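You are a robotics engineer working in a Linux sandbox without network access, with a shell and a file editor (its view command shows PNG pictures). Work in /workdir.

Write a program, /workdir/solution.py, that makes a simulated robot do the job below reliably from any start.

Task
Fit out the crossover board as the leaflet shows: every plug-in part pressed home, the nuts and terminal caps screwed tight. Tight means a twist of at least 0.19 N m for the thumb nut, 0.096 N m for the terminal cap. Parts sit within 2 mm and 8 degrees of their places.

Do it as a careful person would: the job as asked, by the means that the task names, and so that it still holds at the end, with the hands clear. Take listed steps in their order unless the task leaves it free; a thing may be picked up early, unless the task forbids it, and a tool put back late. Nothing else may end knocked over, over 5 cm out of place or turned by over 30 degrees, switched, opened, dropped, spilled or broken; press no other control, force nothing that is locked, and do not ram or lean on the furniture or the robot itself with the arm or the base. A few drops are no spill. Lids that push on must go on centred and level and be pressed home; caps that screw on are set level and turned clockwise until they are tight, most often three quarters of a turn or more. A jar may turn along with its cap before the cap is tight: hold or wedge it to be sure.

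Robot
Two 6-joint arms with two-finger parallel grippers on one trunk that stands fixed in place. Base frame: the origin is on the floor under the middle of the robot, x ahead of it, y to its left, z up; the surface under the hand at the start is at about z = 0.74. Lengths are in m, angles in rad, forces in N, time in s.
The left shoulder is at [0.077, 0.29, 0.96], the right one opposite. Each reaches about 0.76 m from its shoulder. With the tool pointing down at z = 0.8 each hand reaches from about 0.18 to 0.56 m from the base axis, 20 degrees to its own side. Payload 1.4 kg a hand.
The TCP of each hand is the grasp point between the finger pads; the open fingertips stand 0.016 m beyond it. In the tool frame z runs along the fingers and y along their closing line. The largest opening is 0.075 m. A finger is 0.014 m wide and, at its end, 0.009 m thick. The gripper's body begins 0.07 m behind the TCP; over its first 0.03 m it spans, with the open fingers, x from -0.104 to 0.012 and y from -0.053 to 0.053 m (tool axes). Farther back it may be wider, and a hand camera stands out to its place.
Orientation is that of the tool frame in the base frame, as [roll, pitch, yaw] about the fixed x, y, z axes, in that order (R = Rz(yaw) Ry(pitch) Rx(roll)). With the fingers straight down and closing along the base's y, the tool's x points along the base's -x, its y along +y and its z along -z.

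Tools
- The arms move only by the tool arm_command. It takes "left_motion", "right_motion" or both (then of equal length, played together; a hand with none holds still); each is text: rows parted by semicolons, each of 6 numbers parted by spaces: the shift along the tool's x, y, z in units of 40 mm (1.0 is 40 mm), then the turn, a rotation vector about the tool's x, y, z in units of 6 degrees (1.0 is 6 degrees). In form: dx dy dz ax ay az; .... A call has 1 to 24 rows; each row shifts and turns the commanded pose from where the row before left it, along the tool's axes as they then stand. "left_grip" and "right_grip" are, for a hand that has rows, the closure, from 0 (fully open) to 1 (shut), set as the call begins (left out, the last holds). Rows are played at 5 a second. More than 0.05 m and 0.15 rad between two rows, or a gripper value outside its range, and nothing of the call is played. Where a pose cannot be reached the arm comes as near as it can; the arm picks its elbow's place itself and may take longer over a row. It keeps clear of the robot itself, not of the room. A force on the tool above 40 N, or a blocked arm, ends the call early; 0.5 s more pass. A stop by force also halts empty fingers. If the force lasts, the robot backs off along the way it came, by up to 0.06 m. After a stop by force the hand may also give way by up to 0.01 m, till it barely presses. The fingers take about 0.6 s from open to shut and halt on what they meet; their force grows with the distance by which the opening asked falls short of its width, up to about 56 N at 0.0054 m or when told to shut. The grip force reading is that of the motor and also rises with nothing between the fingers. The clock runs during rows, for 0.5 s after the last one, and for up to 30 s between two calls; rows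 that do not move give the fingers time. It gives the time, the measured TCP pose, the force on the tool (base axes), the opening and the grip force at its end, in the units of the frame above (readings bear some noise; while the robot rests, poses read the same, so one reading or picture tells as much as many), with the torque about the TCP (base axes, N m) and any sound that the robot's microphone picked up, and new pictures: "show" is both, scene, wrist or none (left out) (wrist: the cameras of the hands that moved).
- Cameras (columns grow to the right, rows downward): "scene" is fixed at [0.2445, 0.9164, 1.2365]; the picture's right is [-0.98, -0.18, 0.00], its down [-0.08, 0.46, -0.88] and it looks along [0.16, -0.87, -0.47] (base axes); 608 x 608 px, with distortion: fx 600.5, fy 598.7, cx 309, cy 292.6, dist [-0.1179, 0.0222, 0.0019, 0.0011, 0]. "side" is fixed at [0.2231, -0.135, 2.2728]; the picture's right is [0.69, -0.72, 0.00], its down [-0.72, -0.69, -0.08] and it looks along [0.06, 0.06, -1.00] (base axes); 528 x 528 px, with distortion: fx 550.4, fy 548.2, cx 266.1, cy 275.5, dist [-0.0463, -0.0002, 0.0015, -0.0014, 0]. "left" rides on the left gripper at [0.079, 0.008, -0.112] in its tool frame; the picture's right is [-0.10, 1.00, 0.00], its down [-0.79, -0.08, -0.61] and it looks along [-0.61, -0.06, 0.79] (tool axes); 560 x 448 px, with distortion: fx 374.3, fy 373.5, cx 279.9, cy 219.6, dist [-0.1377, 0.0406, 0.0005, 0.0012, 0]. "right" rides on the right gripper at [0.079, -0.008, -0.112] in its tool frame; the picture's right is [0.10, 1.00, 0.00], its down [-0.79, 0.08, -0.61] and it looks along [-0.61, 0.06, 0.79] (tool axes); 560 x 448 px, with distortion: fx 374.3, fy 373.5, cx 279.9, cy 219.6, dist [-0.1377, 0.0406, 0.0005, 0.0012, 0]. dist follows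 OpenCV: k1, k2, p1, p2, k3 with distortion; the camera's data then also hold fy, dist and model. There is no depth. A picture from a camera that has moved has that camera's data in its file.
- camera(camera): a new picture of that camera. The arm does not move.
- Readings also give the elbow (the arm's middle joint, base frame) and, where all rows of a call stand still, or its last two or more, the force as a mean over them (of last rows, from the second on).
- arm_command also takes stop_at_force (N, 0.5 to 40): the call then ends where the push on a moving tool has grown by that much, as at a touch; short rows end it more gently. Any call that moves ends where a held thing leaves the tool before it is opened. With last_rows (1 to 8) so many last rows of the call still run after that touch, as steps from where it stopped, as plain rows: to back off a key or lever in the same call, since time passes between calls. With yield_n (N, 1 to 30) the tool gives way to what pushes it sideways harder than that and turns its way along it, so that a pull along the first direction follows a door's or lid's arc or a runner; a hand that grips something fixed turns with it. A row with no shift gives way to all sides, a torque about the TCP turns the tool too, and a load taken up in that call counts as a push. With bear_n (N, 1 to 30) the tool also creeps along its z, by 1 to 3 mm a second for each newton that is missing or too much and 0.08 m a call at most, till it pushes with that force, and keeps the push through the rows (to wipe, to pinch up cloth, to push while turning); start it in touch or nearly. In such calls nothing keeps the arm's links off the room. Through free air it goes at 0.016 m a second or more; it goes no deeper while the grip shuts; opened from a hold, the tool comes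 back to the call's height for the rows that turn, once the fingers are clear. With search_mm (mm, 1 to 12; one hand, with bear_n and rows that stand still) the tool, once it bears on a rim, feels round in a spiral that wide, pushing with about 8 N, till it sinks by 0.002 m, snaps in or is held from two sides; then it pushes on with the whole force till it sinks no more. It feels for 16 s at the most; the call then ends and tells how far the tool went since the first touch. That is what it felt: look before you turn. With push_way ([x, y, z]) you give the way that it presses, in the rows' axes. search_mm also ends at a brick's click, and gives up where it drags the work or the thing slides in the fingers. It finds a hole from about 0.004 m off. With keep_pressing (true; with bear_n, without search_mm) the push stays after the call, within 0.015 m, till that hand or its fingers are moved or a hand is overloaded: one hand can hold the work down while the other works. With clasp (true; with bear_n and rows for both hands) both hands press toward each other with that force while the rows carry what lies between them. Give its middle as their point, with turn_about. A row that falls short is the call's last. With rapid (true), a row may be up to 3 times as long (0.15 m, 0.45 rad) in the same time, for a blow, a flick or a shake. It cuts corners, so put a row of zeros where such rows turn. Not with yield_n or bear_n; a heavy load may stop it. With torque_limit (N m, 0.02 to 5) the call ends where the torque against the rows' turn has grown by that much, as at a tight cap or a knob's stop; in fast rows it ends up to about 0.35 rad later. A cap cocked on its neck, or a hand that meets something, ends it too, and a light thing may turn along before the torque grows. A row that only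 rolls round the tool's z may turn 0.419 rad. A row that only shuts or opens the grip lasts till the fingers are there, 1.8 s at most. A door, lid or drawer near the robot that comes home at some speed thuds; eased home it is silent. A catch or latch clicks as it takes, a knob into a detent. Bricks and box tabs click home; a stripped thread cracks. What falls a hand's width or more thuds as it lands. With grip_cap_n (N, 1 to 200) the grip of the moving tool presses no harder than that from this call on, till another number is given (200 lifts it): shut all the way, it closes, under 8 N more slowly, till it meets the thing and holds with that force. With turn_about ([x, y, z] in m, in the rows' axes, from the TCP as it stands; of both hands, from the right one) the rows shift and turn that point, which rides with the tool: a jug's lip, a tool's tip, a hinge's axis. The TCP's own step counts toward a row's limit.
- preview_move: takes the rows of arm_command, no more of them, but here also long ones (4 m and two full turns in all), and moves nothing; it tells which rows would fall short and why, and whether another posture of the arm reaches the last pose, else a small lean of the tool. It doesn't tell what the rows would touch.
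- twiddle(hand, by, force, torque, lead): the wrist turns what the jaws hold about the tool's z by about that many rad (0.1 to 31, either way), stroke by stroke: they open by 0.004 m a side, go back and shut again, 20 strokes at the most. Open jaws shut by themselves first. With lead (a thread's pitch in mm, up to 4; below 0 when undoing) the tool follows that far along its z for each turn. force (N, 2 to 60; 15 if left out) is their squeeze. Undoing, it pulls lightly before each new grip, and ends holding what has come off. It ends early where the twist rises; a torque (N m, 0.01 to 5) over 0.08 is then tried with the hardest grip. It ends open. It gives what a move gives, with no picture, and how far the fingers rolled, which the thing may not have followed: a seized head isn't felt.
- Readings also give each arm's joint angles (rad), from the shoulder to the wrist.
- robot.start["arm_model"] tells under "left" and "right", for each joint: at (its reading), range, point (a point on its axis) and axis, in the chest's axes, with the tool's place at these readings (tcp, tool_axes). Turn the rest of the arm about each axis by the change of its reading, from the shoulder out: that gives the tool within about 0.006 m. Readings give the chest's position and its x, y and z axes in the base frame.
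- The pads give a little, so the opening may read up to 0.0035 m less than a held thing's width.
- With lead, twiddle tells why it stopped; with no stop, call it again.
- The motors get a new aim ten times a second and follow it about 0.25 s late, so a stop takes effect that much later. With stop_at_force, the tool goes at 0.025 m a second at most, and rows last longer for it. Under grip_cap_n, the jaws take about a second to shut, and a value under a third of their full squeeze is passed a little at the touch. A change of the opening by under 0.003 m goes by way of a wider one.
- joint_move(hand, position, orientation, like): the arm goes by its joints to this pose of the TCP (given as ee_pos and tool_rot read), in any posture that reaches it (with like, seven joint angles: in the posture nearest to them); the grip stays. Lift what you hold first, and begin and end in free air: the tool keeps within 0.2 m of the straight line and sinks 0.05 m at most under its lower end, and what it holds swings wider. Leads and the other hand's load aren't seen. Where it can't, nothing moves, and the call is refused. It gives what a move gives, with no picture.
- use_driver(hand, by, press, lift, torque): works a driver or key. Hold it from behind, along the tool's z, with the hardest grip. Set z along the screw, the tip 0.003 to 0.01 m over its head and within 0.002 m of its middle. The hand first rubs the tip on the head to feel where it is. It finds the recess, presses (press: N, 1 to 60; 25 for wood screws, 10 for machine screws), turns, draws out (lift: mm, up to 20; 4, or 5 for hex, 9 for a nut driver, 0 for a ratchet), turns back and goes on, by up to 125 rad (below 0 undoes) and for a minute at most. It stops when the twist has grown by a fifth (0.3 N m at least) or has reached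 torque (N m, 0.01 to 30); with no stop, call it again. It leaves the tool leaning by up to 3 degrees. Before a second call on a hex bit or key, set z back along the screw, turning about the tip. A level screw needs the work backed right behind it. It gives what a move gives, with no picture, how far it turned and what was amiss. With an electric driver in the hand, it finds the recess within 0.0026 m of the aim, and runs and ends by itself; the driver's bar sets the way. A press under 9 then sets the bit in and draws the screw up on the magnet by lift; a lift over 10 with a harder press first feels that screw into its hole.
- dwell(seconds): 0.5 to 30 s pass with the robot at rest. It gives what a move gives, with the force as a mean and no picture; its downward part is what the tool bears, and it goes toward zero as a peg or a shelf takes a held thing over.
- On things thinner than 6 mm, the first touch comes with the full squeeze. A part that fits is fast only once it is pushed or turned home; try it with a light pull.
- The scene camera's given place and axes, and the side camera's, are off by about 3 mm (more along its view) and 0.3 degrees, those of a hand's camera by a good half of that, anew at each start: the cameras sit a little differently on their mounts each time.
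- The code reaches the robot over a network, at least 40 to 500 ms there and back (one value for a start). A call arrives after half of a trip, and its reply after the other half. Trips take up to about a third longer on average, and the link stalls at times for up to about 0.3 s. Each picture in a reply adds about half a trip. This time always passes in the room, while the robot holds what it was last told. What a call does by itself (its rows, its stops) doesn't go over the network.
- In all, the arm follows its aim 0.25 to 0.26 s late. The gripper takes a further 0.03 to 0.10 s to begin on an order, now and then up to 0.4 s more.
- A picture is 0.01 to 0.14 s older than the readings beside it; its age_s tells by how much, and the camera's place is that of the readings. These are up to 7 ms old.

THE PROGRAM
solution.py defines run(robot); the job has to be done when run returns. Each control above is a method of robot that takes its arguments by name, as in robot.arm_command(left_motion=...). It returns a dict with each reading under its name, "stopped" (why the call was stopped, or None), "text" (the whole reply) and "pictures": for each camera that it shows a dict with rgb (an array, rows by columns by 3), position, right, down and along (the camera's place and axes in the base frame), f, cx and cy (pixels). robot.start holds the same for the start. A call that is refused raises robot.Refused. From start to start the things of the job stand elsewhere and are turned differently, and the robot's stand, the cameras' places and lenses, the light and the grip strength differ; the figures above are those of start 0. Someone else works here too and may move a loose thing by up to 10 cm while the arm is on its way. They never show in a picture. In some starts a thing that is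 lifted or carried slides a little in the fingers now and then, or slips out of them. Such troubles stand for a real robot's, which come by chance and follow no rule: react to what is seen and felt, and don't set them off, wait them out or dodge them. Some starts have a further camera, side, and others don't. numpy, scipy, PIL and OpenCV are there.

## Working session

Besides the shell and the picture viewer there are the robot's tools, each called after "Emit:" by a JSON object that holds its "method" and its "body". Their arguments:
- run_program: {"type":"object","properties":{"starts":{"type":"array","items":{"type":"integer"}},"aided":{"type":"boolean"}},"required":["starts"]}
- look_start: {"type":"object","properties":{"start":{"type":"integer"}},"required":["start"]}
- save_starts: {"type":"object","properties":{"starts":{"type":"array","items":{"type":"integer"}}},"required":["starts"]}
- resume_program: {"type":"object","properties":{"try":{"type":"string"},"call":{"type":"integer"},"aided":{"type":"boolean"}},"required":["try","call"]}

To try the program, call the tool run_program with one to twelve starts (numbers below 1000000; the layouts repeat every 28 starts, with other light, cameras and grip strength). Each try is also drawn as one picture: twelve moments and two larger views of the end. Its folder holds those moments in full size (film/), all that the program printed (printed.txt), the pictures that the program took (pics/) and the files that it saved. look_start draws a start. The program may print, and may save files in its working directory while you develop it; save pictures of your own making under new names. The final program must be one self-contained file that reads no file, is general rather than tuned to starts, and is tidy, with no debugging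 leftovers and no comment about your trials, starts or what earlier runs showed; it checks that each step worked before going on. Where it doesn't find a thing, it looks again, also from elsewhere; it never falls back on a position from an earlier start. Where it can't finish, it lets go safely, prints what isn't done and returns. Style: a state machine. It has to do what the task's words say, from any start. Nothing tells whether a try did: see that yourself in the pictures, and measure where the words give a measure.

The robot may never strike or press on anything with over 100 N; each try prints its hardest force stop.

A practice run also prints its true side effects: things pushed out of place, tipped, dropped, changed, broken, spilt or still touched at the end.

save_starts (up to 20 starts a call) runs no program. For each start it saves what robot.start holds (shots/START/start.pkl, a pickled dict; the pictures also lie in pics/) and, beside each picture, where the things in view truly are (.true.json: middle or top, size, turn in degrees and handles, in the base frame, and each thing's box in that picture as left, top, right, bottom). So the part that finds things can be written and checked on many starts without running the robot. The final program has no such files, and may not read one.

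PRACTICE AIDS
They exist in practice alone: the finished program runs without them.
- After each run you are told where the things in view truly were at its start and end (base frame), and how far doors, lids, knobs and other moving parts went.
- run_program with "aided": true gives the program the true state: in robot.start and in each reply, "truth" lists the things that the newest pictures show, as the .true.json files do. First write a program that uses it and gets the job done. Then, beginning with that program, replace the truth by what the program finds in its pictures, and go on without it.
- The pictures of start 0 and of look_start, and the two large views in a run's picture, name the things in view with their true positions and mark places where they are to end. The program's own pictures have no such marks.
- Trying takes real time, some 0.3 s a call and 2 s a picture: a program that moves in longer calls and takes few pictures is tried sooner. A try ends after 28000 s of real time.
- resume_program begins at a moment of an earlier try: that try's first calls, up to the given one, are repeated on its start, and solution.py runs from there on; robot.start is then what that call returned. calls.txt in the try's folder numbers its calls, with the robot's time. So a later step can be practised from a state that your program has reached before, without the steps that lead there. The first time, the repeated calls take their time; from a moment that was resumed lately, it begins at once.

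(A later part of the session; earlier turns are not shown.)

```bash
cd /workdir; cat src/m_fit.py src/n_main.py
```

```text
from l_work import *


# ------------------------------------------------------------------- fitting

LIGHT_GRIP = 10


def chance_to_enter(kind, guesses, spots, blur):
    """The chance that a part goes in at each of the spots, if the right one is each of the guesses (x, y and turn)."""
    off = np.abs(guesses - spots[..., None, :])
    miss = np.hypot(off[..., 0] + off[..., 2] * kind.pitch / 2, off[..., 1])
    return 0.45 - 0.45 * np.tanh((miss - (1.1 if kind.pitch else 1.5 if kind.torque else 2.2)) / blur)


class Fitter(Handler):
    """Plugs parts in, sets them on their studs and screws them down."""

    @staticmethod
    def offset(arm, pose):
        """Where the part in the hand is from a pose: x, y and turn, and its height."""
        off = untwist(inv(pose) @ arm.pose @ arm.load.in_hand)
        return off[[0, 1, 5]], off[2]

    def touch_down(self, arm, pose, spot, top, bottom):
        """Lower the part at a spot near the pose, from the height top until it rests or reaches the height bottom."""
        part = arm.load
        heights = np.concatenate([[top] * 2, np.arange(top, bottom, -2.0), [bottom]])
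        path = arm.solve(pose @ shift([[*spot[:2], z] for z in heights]) @ turn(2, spot[2]) @ inv(part.in_hand))
        strain = arm.strain(path[-1], part.in_hand[:3, 3], [0, 0, -2.2])
        self.play({arm: np.vstack([(arm.aim + arm.joints) / 2, arm.joints, path, path[-1] + np.outer([0.5, 1], strain)])}, hold=2)

    def press_home(self, arm, pose):
        """Press a plug-in part that rests on its socket, and tell whether it has gone home and holds."""
        point, rest = arm.load.in_hand[:3, 3], self.offset(arm, pose)[1]
        for force in (17, 25):
            if 'snap' in self.press(arm, point, [0, 0, -force])['text']:
                return True
            if self.offset(arm, pose)[1] > rest - 0.2 * force - 2:
                return False
        self.press(arm, point, [0, 0, 4], rows=4)
        return self.offset(arm, pose)[1] < rest - 4.5

    def find_way_in(self, arm, place, pose):
        """Set the part down at the likeliest spots, one after the other, until it goes into its socket or onto its stud."""
        kind, lift = place.kind, place.lift
        turn_doubt = (5 if kind.round else 1.2) * DEG * bool(kind.pitch)
        guesses = self.random.standard_t(4, (1500, 3)) * [1.1, 1.1, turn_doubt]
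        weights, bias, spot = np.ones(len(guesses)), np.zeros(3), np.zeros(3)
        for _ in range(14):
            self.touch_down(arm, pose, spot + bias, lift + 5, lift - (2 if kind.pitch else 7))
            landed, height = self.offset(arm, pose)
            if not kind.pitch and height < lift - 3:
                return landed
            chances = chance_to_enter(kind, guesses, landed, 0.5)
            choices = chance_to_enter(kind, guesses, guesses[:200], 1.0) @ weights
            if kind.pitch and chances @ weights > 0.2 * choices.max():
                if self.press_home(arm, pose):
                    return landed
            if not kind.pitch or chances @ weights > 0.2 * choices.max():
                weights *= 1 - chances
            bias += 0.6 * np.clip(spot - landed, -3, 3)
            spot = guesses[np.argmax(chance_to_enter(kind, guesses, guesses[:200], 1.0) @ weights)]
        raise Trouble(f'the {kind.name} does not go in')

    def put_in(self, arm, place):
        """Take the part in the hand to its place; a nut or cap is given its first turn."""
        part, kind = arm.load, place.kind
        (cost,), (pose,), (span,) = self.fitting(arm, place, Grasps(kind, inv(part.in_hand)[None]))
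        if not np.isfinite(cost):
            raise Trouble(f'the {kind.name} cannot be fitted from this grasp')
        reply = self.go_alone(arm, arm.solve(shift([0, 0, place.lift + 13]) @ pose @ inv(part.in_hand)))
        if self.check_hold(arm, self.look(arm, reply), (1.5, 0.4, 1.5)) < 0.35:
            raise Trouble(f'the {kind.name} has moved in the fingers')
        arm.clear_opening = arm.opening
        landed, point = self.find_way_in(arm, place, pose), part.in_hand[:3, 3]
        height = self.offset(arm, pose)[1]
        if kind.torque:
            self.swing(arm, shift([0, 0, height]) @ pose, inv(part.in_hand), 0, -span, push=2, speed=1, torque_limit=0.1)
        elif not kind.pitch:
            self.touch_down(arm, pose, landed * 0.5, height, -1)
            if self.offset(arm, pose)[1] > 3:
                self.press(arm, point, [0, 0, -6])
            if self.offset(arm, pose)[1] > 3:
                raise Trouble(f'the {kind.name} does not go down')
        self.press(arm, point, [0, 0, 0])
        self.let_go(arm)
        part.pose, part.place, part.rough = shift([0, 0, height * bool(kind.torque)]) @ pose, place, False
        return self.look(arm, self.withdraw(arm, show='wrist'))

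    def swing(self, arm, pose, grasp, start, end, push=0.0, wait=0, speed=1.8, **options):
        """Turn the hand round a part at the pose, after wait rows for the fingers; returns the reply."""
        rows = pace({arm: arm.solve(pose @ turn(2, np.linspace(start, end, 20)) @ grasp)}, speed)[arm]
        aims = arm.aims(rows) + arm.strain(rows, inv(grasp)[:3, 3], [0, 0, -push])
        return self.play({arm: np.vstack([arm.aim] * wait + [aims])}, hold=1, rapid=speed > 1, **options)

    @staticmethod
    def swung(arm, pose, grasp):
        """How far the hand has turned clockwise from the pose."""
        now = inv(pose) @ arm.pose @ inv(grasp)
        return (0.5 - np.arctan2(now[1, 0], now[0, 0])) % (2 * np.pi) - 0.5

    def screw_down(self, part):
        """Turn a nut or cap that sits on its stud, stroke by stroke, until it is tight."""
        place, kind = part.place, part.kind
        grasps, options = head_grasps(kind), []
        for arm in self.arms:
            costs, poses, spans = self.fitting(arm, place, grasps)
            best = np.argmin(costs + grasps.cost)
            options.append((costs[best] + grasps.cost[best], arm, grasps.poses[best], poses[best], spans[best]))
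        cost, arm, grasp, seat, span = min(options, key=lambda option: option[0])
        if not np.isfinite(cost):
            raise Trouble(f'the {kind.name} is out of reach')
        height, wide = part.pose[2, 3] - seat[2, 3], kind.size[0] + 2 * MARGINS[0]
        pose = shift([0, 0, height]) @ seat
        self.look(arm, self.go_alone(arm, arm.solve(pose @ grasp @ shift([0, 0, -APPROACH])), wide))
        self.close_in(arm, pose @ grasp)
        arm.trim = np.eye(4)
        torque = 1.6 * kind.torque + 0.1
        for stroke in range(int((height + 3) / kind.lead * 2 * np.pi / span) + 3):
            reply = self.swing(arm, pose, grasp, 0, -span, push=1.5 * (stroke == 0), wait=4,
                               grips={arm: 0}, grip_cap_n=LIGHT_GRIP, torque_limit=0.1)
            if arm.opening < kind.size[0] - 5:
                raise Trouble(f'the {kind.name} is not on its stud')
            if reply['stopped'] or height < -1:
                if self.wrench(arm, pose, grasp, span, torque):
                    part.pose = place.pose
                    return self.look(arm, self.withdraw(arm, show='wrist'))
                torque = max(0.9 * torque, 1.4 * kind.torque)
            angle = self.swung(arm, pose, grasp)
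            height -= kind.lead * angle / (2 * np.pi)
            part.pose = pose = shift([0, 0, max(height, 0)]) @ seat
            self.swing(arm, pose, grasp, -angle, 0, wait=2, grips={arm: wide})
        raise Trouble(f'the {kind.name} does not get tight')

    def wrench(self, arm, pose, grasp, span, torque):
        """Twist slowly with the full grip for as long as the stroke lasts; tell whether the part stands up to the torque."""
        self.grip(arm, 0, grip_cap_n=FULL_GRIP, hold=2)
        angle, stopped = self.swung(arm, pose, grasp), False
        for _ in range(8):
            if angle > span - 10 * DEG:
                break
            stops = self.swing(arm, pose, grasp, -angle, -min(angle + 40 * DEG, span), speed=0.25, torque_limit=torque)['stopped']
            before, angle = angle, self.swung(arm, pose, grasp)
            if stopped and stops and angle - before < 6 * DEG:
                return True
            stopped = bool(stops)
        return False
from m_fit import *
from collections import Counter
from enum import Enum, auto


# --------------------------------------------------------- the state machine

class State(Enum):
    FIND_BOARD = auto()
    CHOOSE = auto()
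    LOCATE = auto()
    SEARCH = auto()
    PICK = auto()
    EXAMINE = auto()
    DECIDE = auto()
    SET_DOWN = auto()
    FIT = auto()
    TIGHTEN = auto()
    RECOVER = auto()
    REVIEW = auto()
    FINISH = auto()
    END = auto()


MOST_FAILURES = 12


class Job:
    """Fits out the board place by place. Each state is a method of the same name that returns the next state."""

    def __init__(self, robot):
        self.rig = Fitter(robot)
        self.done, self.failures = set(), Counter()
        self.place = self.part = self.last_seen = None
        self.passes = self.reviews = 0

    def run(self):
        state = State.FIND_BOARD
        while state is not State.END:
            state = self.step(state)

    def step(self, state):
        try:
            return getattr(self, state.name.lower())()
        except Trouble as trouble:
            print(f'{state.name}: {trouble}')
            self.failures[self.place] += 1
            if self.part:
                self.part.failures += 1
            return State.RECOVER if self.failures[self.place] < MOST_FAILURES + 4 else State.FINISH

    def find_board(self):
        rig = self.rig
        views = rig.survey(BENCH, rig.find_board())
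        rig.find_leaflet(views, 0)
        rig.take_stock(BENCH, views)
        return State.CHOOSE

    def choose(self):
        """Go on with the first open place in the leaflet's order; a nut needs its coil."""
        self.part = None
        for self.place in PLACES:
            below = [place for place in PLACES if (place.x, place.y) == (self.place.x, self.place.y) and place.z < self.place.z]
            if self.place not in self.done and self.failures[self.place] < MOST_FAILURES and self.done.issuperset(below):
                return State.TIGHTEN if self.rig.filled(self.place) else State.LOCATE
        self.place = None
        return State.REVIEW

    def locate(self):
        rig, kind = self.rig, self.place.kind
        parts = [part for part in rig.loose() if part.kind is kind or (kind in LOOKALIKES and part.kind in LOOKALIKES and not part.sure)]
        if not parts:
            return State.SEARCH
        self.part = part = min(parts, key=lambda part: (part.kind is not kind, part.failures, -part.score))
        if not rig.inspect(part):
            rig.parts.remove(part)
            rig.mistaken.append((part.kind, part.pose[:3, 3]))
            self.last_seen = part.pose[:3, 3]
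            return State.SEARCH
        if part.kind is not kind:
            part.sure = True
            return State.LOCATE
        off = (part.pose - self.place.pose)[:3, 3]
        if norm(off[:2]) > 2 or part.pose[2, 2] < 0.99 or off[2] > (self.place.lift - 2 if kind.torque else 2):
            return State.PICK
        part.place, part.rough = self.place, False
        if not kind.torque:
            self.done.add(self.place)
        return State.CHOOSE

    def search(self):
        """Look around where a part was last seen, or else over the whole bench."""
        rig, area = self.rig, BENCH
        if self.last_seen is None:
            rig.mistaken.clear()
        else:
            area = np.clip(self.last_seen[:2] + [[-140], [140]], *BENCH)
        self.failures[self.place] += 1 if self.last_seen is not None else 2
        self.last_seen = None
        rig.take_stock(area, rig.survey(area))
        return State.CHOOSE

    def pick(self):
        """Take the part up; if it cannot be reached, move the nearest one away."""
        rig, self.passes = self.rig, 0
        way = rig.best_way(self.part, self.place)
        start = way[0] if way else rig.best_shift(self.part)
        if start is None:
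            middle = self.part.pose[:3, 3]
            others = [part for part in rig.loose() if part is not self.part and norm(part.pose[:3, 3] - middle) < 90]
            self.part = min(others, key=lambda part: norm(part.pose[:3, 3] - middle) + 30 * part.failures, default=None)
            start = self.part and rig.inspect(self.part) and rig.best_shift(self.part)
        if not start:
            raise Trouble(f'the {self.place.kind.name} cannot be reached')
        support = rig.pick_up(start[0], self.part, start[1])
        if not way:
            return State.SET_DOWN
        return State.EXAMINE if support < 0.45 or (self.part.kind.pitch and not self.part.pins_known) else State.DECIDE

    def examine(self):
        self.rig.examine(self.rig.holder)
        return State.DECIDE

    def decide(self):
        """Fit the part from the present grasp if that will do; else pass it to the other hand, or lay it aside."""
        rig, arm, part = self.rig, self.rig.holder, self.part
        most = max(4 - self.passes, 0) if part.kind.pitch or not part.upright else 0
        way = rig.plan_way(self.place, {arm: Grasps(part.kind, inv(part.in_hand)[None])}, min(most, 3))[0]
        if way is None:
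            return State.SET_DOWN
        if len(way) == 1:
            return State.FIT
        self.passes += 1
        rig.hand_over(arm, way[1][1])
        return State.DECIDE

    def set_down(self):
        self.failures[self.place] += 1
        self.rig.lay_aside(self.rig.holder, self.place)
        return State.CHOOSE

    def fit(self):
        self.check(self.rig.put_in(self.rig.holder, self.place))
        if not self.place.kind.torque:
            self.done.add(self.place)
        return State.CHOOSE

    def tighten(self):
        self.part = part = self.rig.filled(self.place)
        if self.failures[self.place]:
            self.check(*self.rig.look_closely(part.pose[:3, 3], 2))
        self.check(self.rig.screw_down(part))
        self.done.add(self.place)
        return State.CHOOSE

    def check(self, *views):
        if not self.rig.confirm(self.part, views):
            self.reopen(self.part)
            raise Trouble(f'the {self.part.kind.name} does not sit as it should')

    def recover(self):
        """Get the hands clear, and find out what they still hold."""
        rig = self.rig
        rig.call('dwell', seconds=0.6)
        for arm in rig.arms:
            if arm.has_lost_load:
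                rig.parts.remove(arm.load)
                arm.load, self.last_seen = None, arm.pose[:3, 3]
        for arm in rig.arms:
            if arm.clear_opening is not None:
                rig.withdraw(arm)
        if rig.leaflet is None or not rig.parts and not self.place:
            return State.FIND_BOARD
        if not rig.holder:
            return State.CHOOSE if self.last_seen is None else State.SEARCH
        return State.SET_DOWN if self.part.kind is not self.place.kind or self.part.failures % 4 == 0 else State.EXAMINE

    def review(self):
        """Look the board over, and give each place that is still open another chance."""
        rig, self.reviews = self.rig, self.reviews + 1
        if self.reviews > 2:
            return State.FINISH
        for y in (100, 0, -100):
            views = rig.look_closely(np.array([0, y, 15]), 2)
            for part in [part for part in rig.parts if part.place in self.done and abs(np.clip(part.place.y, -100, 100) - y) <= 50]:
                if not rig.confirm(part, views):
                    print(f'REVIEW: the {part.kind.name} is not in its place')
                    self.reopen(part)
        self.failures.clear()
        return State.FINISH if self.done.issuperset(PLACES) else State.CHOOSE

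    def reopen(self, part):
        self.done.discard(part.place)
        part.place, part.rough = None, True

    def finish(self):
        rig = self.rig
        try:
            rig.travel({arm: PARKED[arm.side] for arm in rig.arms})
        except Trouble as trouble:
            print(f'The arms could not be parked: {trouble}')
        for place in PLACES:
            if place not in self.done:
                print(f'Not done: the {place.kind.name} at x = {place.x} mm, y = {place.y} mm on the board')
        return State.END


def run(robot):
    Job(robot).run()
```

```bash
cd /workdir; cat dev/trace.py dev/harness.py dev/rec.py dev/cl.py dev/ed.py dev/build.py
```

```text
def _wrap(cls, name, after=None, before=None):
    old = getattr(cls, name)
    def new(self, *a, **k):
        note = before(self, *a, **k) if before else None
        out = old(self, *a, **k)
        if after: after(self, out, note, *a, **k)
        return out
    setattr(cls, name, new)
def _at(m): return f'#{m.robot.count}'
def _r(x, n=1): return np.round(np.array(x, float), n).tolist()
def _step(j, state):
    log(f'{_at(j.rig)} t{getattr(j.rig, "clock", 0):.0f} cpu{time.process_time():.0f} {state.name}', j.place.kind.name if j.place and state.name in ('LOCATE', 'TIGHTEN', 'SEARCH') else '') if state.name != 'CHOOSE' else 0
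_wrap(Job, 'step', before=_step)
def _call(m, out, note, *a, **k):
    m.clock = out['clock']; m.reply = out
    x = [l.strip() for l in out['text'].splitlines() if 'heard' in l]
    if x or (out['stopped'] and 'torque grew' not in out['stopped']): log('   ', _at(m), x, out['stopped'] or '')
_wrap(Rig, 'call', _call)
_wrap(Looker, 'take_stock', lambda m, o, n, area, v: log('    stock', len(v), [(p.kind.name[:6], _r(p.pose[:2, 3], 0), _r(p.score)) for p in m.loose() if np.all((p.pose[:2, 3] > area[0]) & (p.pose[:2, 3] < area[1]))]))
_wrap(Looker, 'measure', lambda m, o, n, p, v, l: log('    measure', p.kind.name, len(v), o, _r(p.pose[:3, 3]), 'up', _r(p.pose[2, :3], 2), 'score', _r(p.score - 1, 2), 'rough' * bool(p.rough), 'pins' * bool(p.pins_known)))
_wrap(Handler, 'refit', lambda m, o, n, kind, view, pose, *a: log('    refit', _at(m), _r(o[1], 2), _r(show(inv(pose) @ o[0]))))
_wrap(Handler, 'pick_up', before=lambda m, arm, p, g: log('    pick', arm.side, 'closing', _r(g[:3, 1], 2), 'z', _r(g[:3, 2], 2), 'at', _r(g[:3, 3]), 'down', _r((p.pose @ g)[2, 2], 2)))
_wrap(Handler, 'take', lambda m, o, n, arm, p, w, *a: log('    took', _at(m), arm.side, _r(w), _r(arm.opening)))
_wrap(Handler, 'hand_over', before=lambda m, arm, g: log('    pass', 'closing', _r(g[:3, 1], 2), 'z', _r(g[:3, 2], 2), 'at', _r(g[:3, 3])))
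_wrap(Handler, 'examine', lambda m, o, n, arm: log('    examined', _r(show(inv(n) @ arm.load.in_hand))), lambda m, arm: arm.load.in_hand)
_wrap(Handler, 'lay_aside', lambda m, o, n, *a: log('    laid', _r(n.pose[:3, 3])), lambda m, arm, pl: arm.load)
def _settle(m, o, n, arm, pose):
    if norm(o) > 1.5: log('    settle', _at(m), _r(o))
_wrap(Rig, 'settle', _settle)
def _td(m, o, n, arm, pose, spot, *a):
    off, z = m.offset(arm, pose); log('    touch', _at(m), 'aim', _r(spot * [1, 1, 57.3]), 'got', _r(off * [1, 1, 57.3]), 'z', _r(z))
_wrap(Fitter, 'touch_down', _td)
def _ph(m, o, n, arm, pose):
    off, z = m.offset(arm, pose); log('      press', o, _r(off * [1, 1, 57.3]), 'z', _r(z), 'F', _r(arm.force))
_wrap(Fitter, 'press_home', _ph)
def _lg(m, arm):
    pl = min(PLACES, key=lambda p: norm(p.pose[:3, 3] - (arm.pose @ arm.load.in_hand)[:3, 3]))
    log('    release', arm.side, 'off', _r((arm.pose @ arm.load.in_hand)[:3, 3] - pl.pose[:3, 3]), 'tool x', _r(arm.pose[:3, 0], 2), 'z', _r(arm.pose[:3, 2], 2))
_wrap(Handler, 'let_go', before=_lg)
def _sw(m, o, n, arm, pose, grasp, a, b, **k):
    if o['stopped'] or (b < a and (k.get('push') or k.get('speed'))): log('    swing', _at(m), arm.side, _r((a - b) / DEG), 'got', _r(m.swung(arm, pose, grasp) / DEG), 'z', _r(pose[2, 3]), 'tilt', _r(grasp[2, 2], 2), 'op', _r(arm.opening), 'stopped' * bool(o['stopped']))
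_wrap(Fitter, 'swing', _sw)
def _wr(m, o, n, arm, pose, grasp, span, torque): log('      wrench', _at(m), o, _r(torque, 2), 'F', _r(arm.squeeze))
_wrap(Fitter, 'wrench', _wr)
def _seen(m, o, n, part, views):
    solids = BOARD + m.things(part)
    pose, s, _ = fit_part(part.kind, views, part.pose, spread_along(np.eye(4), [1, 1, 3], [1, 1, 2]), solids)
    log('    seen', part.kind.name[:6], o, len(views), _r(s, 2), _r(likeness(part.kind, pose, views, solids), 2), _r(pose[:3, 3] - part.pose[:3, 3]), 'h', _r(part.pose[2, 3] - part.place.pose[2, 3]))
_wrap(Looker, 'is_seated', _seen)
def _hover(m, o, n, arm, view, solids): m.learned = o
_wrap(Rig, 'learn', _hover)
_wrap(Fitter, 'find_way_in', before=lambda m, arm, place, pose: log('    hover', arm.side, 'learned', m.learned, 'trim', _r(show(arm.trim)), 'tool z', _r(arm.pose[:3, 2], 2)))
def show(T): v = untwist(T); return np.r_[v[:3], v[3:] / DEG]
_print = print
def print(*a): log('!!!', *a); _print(*a)
def run(robot):
    job = Job(Recorder(robot))
    try: job.run()
    except Exception: log(traceback.format_exc()); _print('CRASH')
    import resource; log('end', job.rig.robot.count, job.rig.clock, time.process_time(), resource.getrusage(resource.RUSAGE_SELF).ru_maxrss // 1024, 'MB')
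import pickle
import time
import traceback
import sys
import numpy as np
np.set_printoptions(precision=2, suppress=True, linewidth=200)
LOGF = [None]


def log(*a):
    if LOGF[0] is None:
        LOGF[0] = open('log.txt', 'w')
    LOGF[0].write(' '.join(map(str, a)) + '\n'); LOGF[0].flush()


class Recorder:
    """Passes calls on to the robot and records them (pictures lie in pics/)."""

    def __init__(self, robot):
        self._robot = robot
        self.start = robot.start
        self.Refused = robot.Refused
        self.count = 0
        self.last = robot.start
        self._file = open('calls.pkl', 'wb')
        self._save('start', {}, robot.start)

    def _save(self, name, args, reply):
        if isinstance(reply, dict):
            reply = dict(reply)
            reply['pictures'] = {k: {a: b for a, b in p.items() if a != 'rgb'} for k, p in reply.get('pictures', {}).items()}
        pickle.dump((name, args, reply), self._file)
        self._file.flush()

    def __getattr__(self, name):
        def call(**args):
            try:
                reply = getattr(self._robot, name)(**args)
            except self._robot.Refused as e:
                self._save(name, args, 'REFUSED ' + str(e))
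                log('REFUSED', name, e)
                raise
            self.count += 1
            self.last = reply
            self._save(name, args, reply)
            return reply
        return call
import pickle,glob,cv2,os,numpy as np
def rundir(r):
    g=glob.glob(f'/workdir/runs/{r}');return g[0]
def calls(r,pictures=True):
    d=rundir(r);out=[];f=open(d+'/calls.pkl','rb')
    while True:
        try: out.append(pickle.load(f))
        except EOFError: break
    if pictures:
        files={}
        for p in sorted(glob.glob(d+'/pics/*.png'),key=lambda p:int(os.path.basename(p).split('_')[0])): files.setdefault(p[:-4].rsplit('_',1)[1],[]).append(p)
        for n,a,rep in out:
            if isinstance(rep,dict):
                for k,p in rep['pictures'].items(): p['file']=files[k].pop(0)
    return out
def load(p):
    p=dict(p);p['rgb']=cv2.imread(p['file'])[...,::-1].copy();return p
"""Print calls: commanded (integrated from rows, reset at stops) and measured joints."""
import sys;sys.path[:0]=['/workdir/dev','/workdir/src']
from rec import calls
from h_rig import *
np.set_printoptions(precision=1,suppress=True,linewidth=220)
def track(run):
    C=calls(run,False);cmd={s:read_pose(C[0][2],s) for s in SIDES};out=[None]
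    for name,a,r in C[1:]:
        if isinstance(r,str): out.append(None);continue
        rows={}
        for s in SIDES:
            if s+'_motion' in a:
                rows[s]=[]
                for row in a[s+'_motion'].split(';'):
                    cmd[s]=cmd[s]@twist(np.array(row.split(),float)*ROW_UNITS);rows[s].append(inverse(inv(ARM_BASE[s])@cmd[s]))
                if r['stopped']: cmd[s]=read_pose(r,s)
        out.append({s:(np.array(rows[s]),inverse(inv(ARM_BASE[s])@read_pose(r,s)),cmd[s],read_pose(r,s)) for s in rows})
    return C,out
if __name__=='__main__':
    C,out=track(sys.argv[1])
    for n in range(int(sys.argv[2]),int(sys.argv[3])+1):
        for s,(rows,q,c,p) in (out[n] or {}).items():
            r=C[n][2];print(n,s,len(rows),'t%.1f'%r['clock'],'pos',p[:3,3],'cmd-pos',c[:3,3]-p[:3,3],'slack',(rows[-1]-q)*1e3,'F',np.array(r[s+'_wrist_force']),'op%.1f'%(1e3*r[s+'_grip_width']),(r['stopped'] or '')[:40], 'q',np.round(q,2).tolist() if len(sys.argv)>4 else '')
def sub(f,a,b,n=1):
    f='/workdir/'+(f if '/' in f else 'src/'+f)
    s=open(f).read(); assert s.count(a)==n,(f,a,s.count(a))
    open(f,'w').write(s.replace(a,b))
def between(f,a,b,new):
    f='/workdir/'+(f if '/' in f else 'src/'+f)
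    s=open(f).read(); i=s.index(a); j=s.index(b,i+1) if b else len(s)
    open(f,'w').write(s[:i]+new+s[j:])
import sys,re,glob,os
os.chdir('/workdir')
files=sorted(glob.glob('src/[a-z]_*.py'))
args=sys.argv[1:]
upto=[a for a in args if len(a)==1]
if upto: files=[f for f in files if f[4]<=upto[0]]
extra=[a for a in args if len(a)>1]
parts=[];imports=[]
head=open('src/head.txt').read() if os.path.exists('src/head.txt') else ''
for f in files+extra:
    body=[]
    for line in open(f).read().splitlines():
        if re.match(r'from ([a-z]_\w+|harness) import \*',line): continue
        if re.match(r'(import|from) ',line):
            if line not in imports: imports.append(line)
            continue
        body.append(line)
    parts.append('\n'.join(body).strip('\n'))
std=[l for l in imports if not re.search('numpy|cv2|scipy',l)];ext=[l for l in imports if l not in std]
key=lambda l:(l.startswith('from'),l)
open('solution.py','w').write(head+'\n'.join(sorted(std,key=key))+'\n\n'+'\n'.join(sorted(ext,key=key))+'\n\n'+'\n\n\n'.join(parts)+'\n')
compile(open('solution.py').read(),'solution.py','exec')
print(len(open('solution.py').read().splitlines()),'lines')
```

```bash
cd /workdir; cat src/f_fit.py src/d_calib.py
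```

```text
from e_hand import *
from functools import lru_cache


# ------------------------------------------------- fitting things to pictures

def match_edges(view, strokes, seen, radius):
    """For each stroke in sight: its index, a point on it, its normal, and the place and strength of the nearest edge."""
    index = np.flatnonzero(seen.sum(1) >= 3)
    uv = view.project(strokes[index])
    across = normals(uv)
    offsets = np.arange(-radius - 1.5, radius + 1.6, 0.5)
    p = profiles(view.light, uv, across, seen[index], offsets)
    offset, height = peaks(np.sqrt(norm(p[:, 4:] - p[:, :-4])), offsets[2:-2], 1 / (1 + 0.6 * (offsets[2:-2] / radius) ** 2))
    rows = np.arange(len(index))
    middle = np.round((seen[index] * np.arange(seen.shape[1])).sum(1) / seen[index].sum(1)).astype(int)
    return index, middle, across[rows, middle], (uv[rows, middle] * across[rows, middle]).sum(-1) + offset, height ** 2


def fit_edges(views, outline, first, spread, radii, growth=0.0):
    """Move a thing from the pose first until its outline lies on the views' edges.

    outline(view, pose) gives strokes in the thing's frame and which of their points are in sight; the rows of
    spread are the twists by which first may be off, and growth is the share by which its size may be off.
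    Returns the pose, the share of the outline that found an edge, and the information matrix."""
    def placed(states):
        poses = first @ twist(states[..., :6] @ spread)
        poses[..., :3, :3] *= 1 + growth * states[..., 6:, None]
        return poses

    steps = np.vstack([np.zeros(7), 1e-3 * np.eye(7)])
    state, support, matrix = np.zeros(7), 0.0, np.eye(7)
    for radius in radii:
        matches = []
        for view in views:
            strokes, seen = outline(view, first @ twist(state[:6] @ spread))
            if np.any(seen.sum(1) >= 3):
                index, middle, across, target, strength = match_edges(view, apply(placed(state), strokes), seen, radius)
                matches.append((view, strokes[index, middle], across, target, np.clip(strength / 0.05 - 0.3, 0, 1)))
        if not matches:
            return first, 0.0, np.linalg.inv(spread.T @ spread)
        trust = np.concatenate([match[-1] for match in matches])
        for width in np.geomspace(radius / 1.5, max(radius / 5, 0.6), 3):
            poses = placed(state + steps)
            error = np.hstack([(view.project(apply(poses, points)) * across).sum(-1) - target
                               for view, points, across, target, _ in matches])
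            J = (error[1:] - error[0]).T / 1e-3
            weight = trust / (1 + (error[0] / width) ** 2) ** 2 / 0.6 ** 2
            matrix = J.T @ (J * weight[:, None]) + np.eye(7)
            change = -np.linalg.solve(matrix, J.T @ (weight * error[0]) + state)
            state = state + change
        support = np.sum(trust / (1 + ((error[0] + J @ change) / 0.9) ** 2)) / (len(trust) + 2)
    return first @ twist(state[:6] @ spread), support, np.linalg.inv(spread) @ matrix[:6, :6] @ np.linalg.inv(spread).T


def fit_seat(view, side, opening):
    """The pose of a hand's camera in the tool frame and its information, from the open fingers in its picture."""
    strokes = apply(inv(MOUNT[side]), hand_outline(side, opening))
    seen = np.ones(strokes.shape[:2], bool)
    fits = [fit_edges([view], lambda *_: (strokes, seen), view.pose @ shift([0, *step]), np.diag(SEAT_SPREAD),
                      (12, 8, 5, 3, 2)) for step in ((0, 0), (2, -2.5), (-2, 2.5))]
    pose, support, information = max(fits, key=lambda fit: fit[1])
    return MOUNT[side] @ inv(pose) @ view.pose, support, information


@lru_cache(None)
def body_edges(kind):
    """Strokes along a part's edges, with the normals of the two faces that meet there."""
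    half, edges = kind.half, []
    if kind.round:
        for z in kind.flank:
            edges += [(arc, np.sign(z) * EZ + 0 * arc, unit(arc * [1, 1, 0])) for arc in arcs([0, 0, z], half[0], 12)]
    else:
        for axis, b, c in np.array([(EX, EY, EZ), (EY, EZ, EX), (EZ, EX, EY)]):
            for m, n in ((b, c), (b, -c), (-b, c), (-b, -c)):
                for end in (-1, 1):
                    line = stroke(m + n + 0.08 * end * axis, m + n + 0.82 * end * axis) * half
                    edges.append((line, m + 0 * line, n + 0 * line))
    return [np.array(column) for column in zip(*edges)]


def part_outline(kind, eye):
    """Strokes along the edges of a part, and which of their points face the eye; eyes may be stacked."""
    strokes, m, n = body_edges(kind)
    way = unit(eye[..., None, None, :] - strokes)
    a, b = (way * m).sum(-1, keepdims=True), (way * n).sum(-1, keepdims=True)
    facing = np.maximum(a, b)[..., 0] > 0.04
    outward = unit(np.where(a * b < 0, np.abs(b) * m + np.abs(a) * n, m + n))
    strokes = strokes + kind.bevel * (outward - m - n) * ((m * n).sum(-1, keepdims=True) < 0.5)
    if kind.round and kind.half[2] > 8:
        radius, distance = kind.half[0], np.hypot(eye[..., 0], eye[..., 1])[..., None]
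        angle = np.arctan2(eye[..., 1], eye[..., 0])[..., None] + np.arccos(radius / np.maximum(distance, radius)) * [1, 1, -1, -1]
        heights = np.outer([1, -1, 1, -1], np.linspace(0.08, 0.82, 6)) * kind.half[2]
        flanks = np.stack(np.broadcast_arrays(radius * np.cos(angle)[..., None], radius * np.sin(angle)[..., None], heights), -1)
        strokes = np.concatenate([strokes, flanks], -3)
        facing = np.concatenate([facing, np.broadcast_to((distance > 2 * radius)[..., None], flanks.shape[:-1])], -2)
    return strokes, facing


def fit_part(kind, views, first, spread, solids=(), radii=(5, 3, 2)):
    def outline(view, pose):
        strokes, seen = part_outline(kind, apply(inv(pose), view.eye))
        points = apply(pose, strokes)
        uv = view.project(points)
        seen = seen & (norm(uv[:, 0] - uv[:, -1]) > 3)[:, None]
        seen[seen] = view.in_sight(points[seen], solids)
        return strokes, seen

    return fit_edges(views, outline, first, spread, radii, 0.025)


def pin_strokes(kind):
    top = -kind.half[2]
    return np.array([stroke([0, y, top - 1.5], [0, y, top - PIN_LENGTH + 1]) for y in (kind.pitch / 2, -kind.pitch / 2)])


def pin_evidence(kind, views, poses, solids=()):
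    """For each pose, how well the views bear out pins where that pose puts them; below zero speaks against it."""
    offsets = np.arange(-4, 4.1, 0.5)
    total = np.zeros(len(poses))
    for view in views:
        points = apply(poses, pin_strokes(kind).reshape(-1, 3)).reshape(len(poses), 2, -1, 3)
        seen = view.in_sight(points, solids)
        for k, pose in enumerate(poses):
            seen[k] &= ~Solid(pose, kind.half, kind.round).hides(view.eye, points[k], 0.4)
        points, seen = points.reshape(-1, 6, 3), seen.reshape(-1, 6)
        uv = view.project(points)
        across = normals(uv) * max(view.scale(points[0, 0]) / 2, 0.8)
        p = profiles(view.light.mean(-1), uv, across, seen, offsets)
        rest = np.abs(p - np.linspace(p[:, :2].mean(1), p[:, -2:].mean(1), len(offsets), axis=1))
        ridge = np.sqrt(np.mean(rest[:, 4:-4] ** 2, 1)) - 0.4 * np.abs(p[:, :2].mean(1) - p[:, -2:].mean(1))
        weight = seen.mean(1) * np.clip(norm(uv[:, 0] - uv[:, -1]) / 6, 0, 1)
        total += (weight * np.clip(ridge / 0.04 - 1, -1, 2)).reshape(-1, 2).sum(1)
    return total


def edge_maps(view, middle, zoom, size):
    """How strong an edge of each of eight directions is near each pixel of a scaled square of the picture."""
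    span = int(size / zoom) + 1
    patch = cv2.resize(cv2.getRectSubPix(view.rgb, (span, span), tuple(middle)), (size, size), interpolation=cv2.INTER_AREA)
    light = cv2.GaussianBlur(np.log(patch.astype(np.float32) + 25), (0, 0), 0.8)
    gx, gy = (cv2.Sobel(light, cv2.CV_32F, *order, scale=0.25) for order in ((1, 0), (0, 1)))
    strength = [norm(gx * np.float32(np.cos(a)) + gy * np.float32(np.sin(a))) for a in np.arange(8) * np.pi / 8]
    maps = [np.maximum(strength[k] - 1.5 * strength[k - 4] - 0.012, 0) for k in range(8)]
    return np.array([cv2.GaussianBlur(cv2.dilate(m / (m + 0.05), np.ones((3, 3))), (0, 0), 1.0) for m in maps]), size / span


def outline_scores(kind, views, poses, moves, solids, grain=1.6):
    """How well the part's outline meets edges in the views, for each of the poses shifted by each of the moves.

    The pictures are looked at with grain pixels to the mm at most."""
    centre = poses[:, :3, 3].mean(0)
    total, weights = np.zeros((len(poses), len(moves))), np.full(len(poses), 1e-6)
    for view in views:
        strokes, facing = part_outline(kind, apply(inv(poses), view.eye[None])[:, 0])
        points = apply(poses, strokes[:, :, [1, 4]].reshape(len(poses), -1, 3)).reshape(len(poses), -1, 2, 3)
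        uv, middle, scale = view.project(points), view.project(centre), view.scale(centre)
        along = uv[:, :, 1] - uv[:, :, 0]
        weight = (facing[:, :, [1, 4]] & view.sees(uv)) * np.minimum(norm(along) / scale, 6)[..., None]
        for solid in solids:
            if solid.distance(centre) < 50:
                weight[weight > 0] *= ~solid.hides(view.eye, points[weight > 0], -2.5)
        if not weight.any() or middle[0] < -200:
            continue
        direction = np.round(np.arctan2(along[..., 0], -along[..., 1]) / (np.pi / 8)).astype(int) % 8
        steps, zoom = view.project(centre + moves) - middle, min(grain / scale, 1)
        size = 2 * int(zoom * (1.3 * scale * (norm(kind.half) + 10) + np.abs(steps).max())) + 1
        maps, zoom = edge_maps(view, middle, zoom, size)
        cells, steps = np.round(zoom * (uv - middle)).astype(int) + size // 2, np.round(zoom * steps).astype(int) @ [1, size]
        index = ((direction[..., None] * size + cells[..., 1]) * size + cells[..., 0]).reshape(len(poses), -1)
        weight = weight.reshape(len(poses), -1).astype(np.float32)
        steps, back = np.unique(steps, return_inverse=True)
        for k in range(len(poses)):
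            used = weight[k] > 0
            total[k] += (maps.take(index[k, used] + steps[:, None], mode='clip') @ weight[k, used])[back]
        weights += weight.sum(1)
    return total / (weights + 0.15 * np.median(weights))[:, None]


def leaning_poses(kind, centre):
    """Turns in all directions, as far as the body's outline tells them apart."""
    heights = (np.arange(110) + 0.5) / 110
    axes = turn(2, np.arange(110) * np.pi * (3 - np.sqrt(5))) @ turn(1, np.arccos(heights))
    rolls = turn(2, np.zeros(1) if kind.round else np.arange(0, 180, 13.9) * DEG)
    return shift(centre) @ (axes[:, None] @ rolls).reshape(-1, 4, 4)


def resting_poses(kind, x, y, level):
    """The ways in which a part can rest on a level surface, as far as its body's outline tells them apart."""
    sides = [turn(1, np.pi / 2)] + [turn(0, np.pi / 2)] * (not kind.round)
    poses = []
    for side in sides + [np.eye(4)]:
        yaws = np.zeros(1) if kind.round and side[2, 2] > 0.9 else np.arange(0, 180, 7.5) * DEG
        poses += list(shift([x, y, level + np.abs(side[2, :3]) @ kind.half]) @ turn(2, yaws) @ side)
    return np.array(poses)


def spread_along(axes, shifts, turns):
    """A spread in mm and degrees along the columns of axes, which are given in the thing's frame."""
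    return np.kron(np.eye(2), axes[:3, :3].T) * np.concatenate([shifts, np.multiply(turns, DEG)])[:, None]


def best_few(poses, moves, scores, count):
    chosen = np.argsort(-scores.max(1))[:count]
    return shift(moves[scores[chosen].argmax(1)]) @ poses[chosen]


def square_grid(reach, step, heights=(0,)):
    line = np.arange(-round(reach / step), round(reach / step) + 1) * step
    return np.stack(np.meshgrid(line, line, heights), -1).reshape(-1, 3).astype(float)


def pin_variants(kind, pose):
    """The poses that give a part's body the same outline."""
    if kind.round:
        return np.concatenate([pose @ turn(0, flip) @ turn(2, np.arange(0, 180, 4) * DEG) for flip in (0, np.pi)])
    return pose @ turn(0, np.arange(0, 360, 90 if kind.size[1] == kind.size[2] else 180) * DEG)
from c_view import *


# -------------------------------------------------------------- calibration

SIDES = ('left', 'right')
ARM_BASE = {'left': shift([60, 300, 960]), 'right': shift([60, -300, 960])}
MOUNT = {side: frame([-0.0975 * sign, 0.9952, 0], [-0.6094, -0.0597 * sign, 0.7906], [79, 8 * sign, -112])
         for side, sign in zip(SIDES, (1, -1))}
PIVOT = shift([0, 0, 150])
SEAT_SPREAD = np.array([1.2, 1.2, 2.0, 0.2 * DEG, 0.2 * DEG, 0.2 * DEG])


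def read_pose(reply, side):
    pose = shift(1000 * np.asarray(reply[side + '_ee_pos'], float))
    pose[:3, :3] = Rotation.from_euler('xyz', reply[side + '_tool_rot']).as_matrix()
    return pose


class Calibration:
    """What the joints' readings mean in the board frame, fitted to the hand cameras' views of the board.

    The unknowns are the board's place and turn, and for each arm the error of its base, the joints' zeros,
    their sag under the arm's weight, their backlash, and the seat of its camera."""

    ARM_USUAL = DEG * np.concatenate([np.zeros(12), [0, 0.1, 0.2, 0.7, 0.5, 0], [-0.1] + [-0.04] * 5, np.zeros(6)])
    ARM_SPREAD = np.concatenate([[2.0] * 3, [0.3 * DEG] * 3, DEG * np.array([1.2, 1.2, 1.2, 3, 3, 3]),
                                 DEG * np.array([0.01, 0.1, 0.1, 0.3, 0.3, 0.01]), [0.04 * DEG] * 6, SEAT_SPREAD])
    USUAL = np.concatenate([[425, 20, 756, 0], ARM_USUAL, ARM_USUAL])
    SPREAD = np.concatenate([[70, 70, 4, 4 * DEG], ARM_SPREAD, ARM_SPREAD])
    MISFIT = np.diag(np.array([0.3] * 3 + [0.08 * DEG] * 3) ** 2)

    def __init__(self):
        self.sightings = {side: [] for side in SIDES}
        self.seats = {}
        self.state = np.zeros(len(self.USUAL))
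        self.covariance = np.eye(len(self.USUAL))
        self.arms = self.unpack(self.state)

    def unpack(self, state):
        values = self.USUAL + state * self.SPREAD
        to_board = inv(shift(values[..., :3]) @ turn(2, values[..., 3]))
        arms = {'base': to_board}
        for side, v in zip(SIDES, (values[..., 4:34], values[..., 34:])):
            arms[side] = dict(origin=to_board @ ARM_BASE[side] @ twist(v[..., :6]), zero=v[..., 6:12], sag=v[..., 12:18],
                              lash=v[..., 18:24], mount=MOUNT[side] @ twist(v[..., 24:]))
        return arms

    def true_joints(self, side, joints, sense=0.0, arms=None):
        arm = (arms or self.arms)[side]
        return joints + arm['zero'] + arm['sag'] * weight_torques(joints) + arm['lash'] * sense

    def tool(self, side, joints, sense=0.0, arms=None):
        return (arms or self.arms)[side]['origin'] @ forward(self.true_joints(side, joints, sense, arms))

    def camera(self, side, joints, sense=0.0, arms=None):
        return self.tool(side, joints, sense, arms) @ (arms or self.arms)[side]['mount']

    def joints(self, side, pose):
        """Readings at which the tool truly has this pose."""
        arm = self.arms[side]
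        true = inverse(inv(arm['origin']) @ pose) - arm['zero']
        return true - arm['sag'] * weight_torques(true - arm['sag'] * weight_torques(true))

    def variants(self):
        """The present fit, and one copy of it for a small step in each unknown."""
        steps = np.vstack([np.zeros(len(self.state)), 1e-3 * np.eye(len(self.state))])
        return self.unpack((self.state + steps)[:, None])

    def doubt(self, side, joints):
        """How far (mm) a point ahead of the camera may lie from where it is expected."""
        poses = self.camera(side, joints, 0.0, self.variants())[:, 0] @ shift([0, 0, 220])
        J = (poses[1:, :3, 3] - poses[0, :3, 3]).T / 1e-3
        return np.sqrt(np.linalg.eigvalsh(J @ self.covariance @ J.T)[-1] + 0.25)

    def add(self, side, joints, sense, pose, information):
        covariance = np.linalg.inv(information + 1e-3 * np.eye(6)) + self.MISFIT
        self.sightings[side].append((joints, sense, inv(pose @ PIVOT), np.linalg.cholesky(np.linalg.inv(covariance)).T))

    def misfits(self, side, arms):
        joints, sense, seen, whiten = (np.array(column) for column in zip(*self.sightings[side]))
        return np.einsum('nij,...nj->...ni', whiten, untwist(seen @ self.camera(side, joints, sense, arms) @ PIVOT))

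    def fit(self, rounds=2):
        for _ in range(rounds):
            arms = self.variants()
            matrix, vector = np.eye(len(self.state)), self.state.copy()
            errors = [self.misfits(side, arms) for side in SIDES if self.sightings[side]]
            errors += [untwist(inv(seat) @ arms[side]['mount']) @ whiten.T for side, (seat, whiten) in self.seats.items()]
            for error in errors:
                size = np.mean(error[0] ** 2, -1, keepdims=True)
                error = error / np.sqrt(1 + size / max(4, 4 * np.median(size)))
                J = (error[1:] - error[0]).reshape(len(self.state), -1) / 1e-3
                matrix += J @ J.T
                vector += J @ error[0].ravel()
            self.covariance = np.linalg.inv(matrix)
            self.state = self.state - self.covariance @ vector
        self.arms = self.unpack(self.state)
```

```bash
cd /workdir; for s in 9 26 14 23 2 3; do echo "== $s"; grep -n '!!!\|^end' runs/024_start$s/log.txt | cut -c1-150; done; ls runs/024_start9
```

```text
== 9
84:!!! PICK: the fingers have met something
121:!!! PICK: the fingers have met something
143:!!! TIGHTEN: the fingers have met something
360:!!! DECIDE: the hands cannot meet
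396:!!! PICK: the fingers have met something
440:!!! DECIDE: the fingers have missed the cement resistor
452:!!! DECIDE: the fingers have missed the cement resistor
466:!!! DECIDE: the hands cannot meet
485:!!! PICK: the fingers have met something
497:!!! DECIDE: the hands cannot meet
500:!!! EXAMINE: the cement resistor cannot be held up to a camera
508:!!! DECIDE: the hands cannot meet
516:!!! DECIDE: the hands cannot meet
535:!!! DECIDE: the hands cannot meet
666:!!! FIT: the cement resistor does not go in
705:end 1045 2554.6 195.782504577 431 MB
== 26
118:!!! PICK: the fingers have met something
206:!!! TIGHTEN: the black terminal cap does not sit as it should
343:!!! FIT: the can capacitor does not go in
381:!!! FIT: the can capacitor does not go in
418:!!! FIT: the can capacitor does not go in
540:!!! FIT: a move was refused: row 3 steps farther than a row can; nothing moved
556:!!! DECIDE: the fingers have met something
575:!!! DECIDE: the hands cannot meet
594:!!! PICK: the fingers have met something
602:!!! PICK: the fingers have met something
610:!!! PICK: the fingers have met something
626:!!! DECIDE: the hands cannot meet
711:end 1018 2515.4 208.223995155 340 MB
== 14
36:!!! FIT: the medium coil does not go down
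49:!!! FIT: the medium coil does not go down
289:!!! PICK: the fingers have met something
318:!!! FIT: a move was refused: row 3 steps farther than a row can; nothing moved
356:!!! FIT: a move was refused: row 1 steps farther than a row can; nothing moved
377:!!! FIT: a move was refused: row 3 steps farther than a row can; nothing moved
395:!!! FIT: a move was refused: row 3 steps farther than a row can; nothing moved
416:!!! FIT: a move was refused: row 3 steps farther than a row can; nothing moved
545:!!! DECIDE: the arms are in each other's way
553:!!! DECIDE: the arms are in each other's way
617:end 850 2140.7 146.383551685 340 MB
== 23
130:!!! TIGHTEN: the fingers have met something
143:!!! TIGHTEN: the thumb nut is not on its stud
149:!!! TIGHTEN: the fingers have met something
154:!!! TIGHTEN: the fingers have met something
160:!!! TIGHTEN: the fingers have met something
226:!!! DECIDE: the arms are in each other's way
303:!!! DECIDE: the hands cannot meet
327:!!! DECIDE: the hands cannot meet
330:!!! EXAMINE: the arms are in each other's way
333:!!! EXAMINE: the arms are in each other's way
383:!!! EXAMINE: the can capacitor cannot be held up to a camera
429:!!! FIT: the can capacitor does not go in
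633:end 1001 2731.1 179.48113957 340 MB
== 2
21:!!! FIT: the large coil does not sit as it should
81:!!! FIT: the small coil does not go down
93:!!! FIT: the small coil does not go down
107:!!! FIT: the small coil does not go down
122:!!! FIT: the small coil does not go down
161:!!! TIGHTEN: the fingers have met something
192:!!! TIGHTEN: the fingers have met something
219:!!! PICK: the fingers have met something
242:!!! TIGHTEN: the fingers have met something
247:!!! TIGHTEN: the fingers have met something
260:!!! TIGHTEN: the thumb nut is not on its stud
344:!!! PICK: the film capacitor is not where it was
373:!!! PICK: the film capacitor is not where it was
380:!!! PICK: the film capacitor is not where it was
388:!!! PICK: the fingers have met something
396:!!! PICK: the fingers have met something
422:!!! DECIDE: the fingers have met something
478:!!! PICK: the fingers have met something
487:!!! PICK: the fingers have met something
495:!!! PICK: the fingers have met something
503:!!! PICK: the fingers have met something
537:!!! PICK: the fingers have met something
545:!!! PICK: the fingers have met something
553:!!! PICK: the fingers have met something
562:!!! PICK: the fingers have met something
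571:!!! PICK: the fingers have met something
599:!!! DECIDE: the fingers have met something
614:!!! DECIDE: the hands cannot meet
666:!!! PICK: the fingers have met something
726:!!! PICK: the fingers have met something
734:!!! PICK: the fingers have met something
746:!!! DECIDE: the hands cannot meet
775:!!! PICK: the fingers have met something
790:!!! DECIDE: the arms are in each other's way
798:!!! DECIDE: the arms are in each other's way
850:!!! PICK: the fingers have met something
858:!!! PICK: the fingers have met something
867:!!! PICK: the fingers have met something
875:!!! PICK: a pose is out of reach
884:!!! PICK: the fingers have met something
892:!!! PICK: the fingers have met something
900:!!! PICK: the fingers have met something
957:end 1425 3289.2 317.500034049 340 MB
== 3
17:!!! FIT: the large coil does not go down
71:!!! PICK: the fingers have met something
104:!!! PICK: the fingers have met something
334:!!! FIT: the can capacitor does not sit as it should
410:!!! PICK: the fingers have met something
467:!!! PICK: the fingers have met something
475:!!! PICK: the fingers have met something
484:!!! PICK: the fingers have met something
497:!!! DECIDE: the arms are in each other's way
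505:!!! DECIDE: the arms are in each other's way
536:!!! DECIDE: the arms are in each other's way
544:!!! DECIDE: the arms are in each other's way
609:end 880 2241.6 170.424254503 340 MB
calls.pkl
calls.txt
film.png
log.txt
printed.txt
solution.py
```

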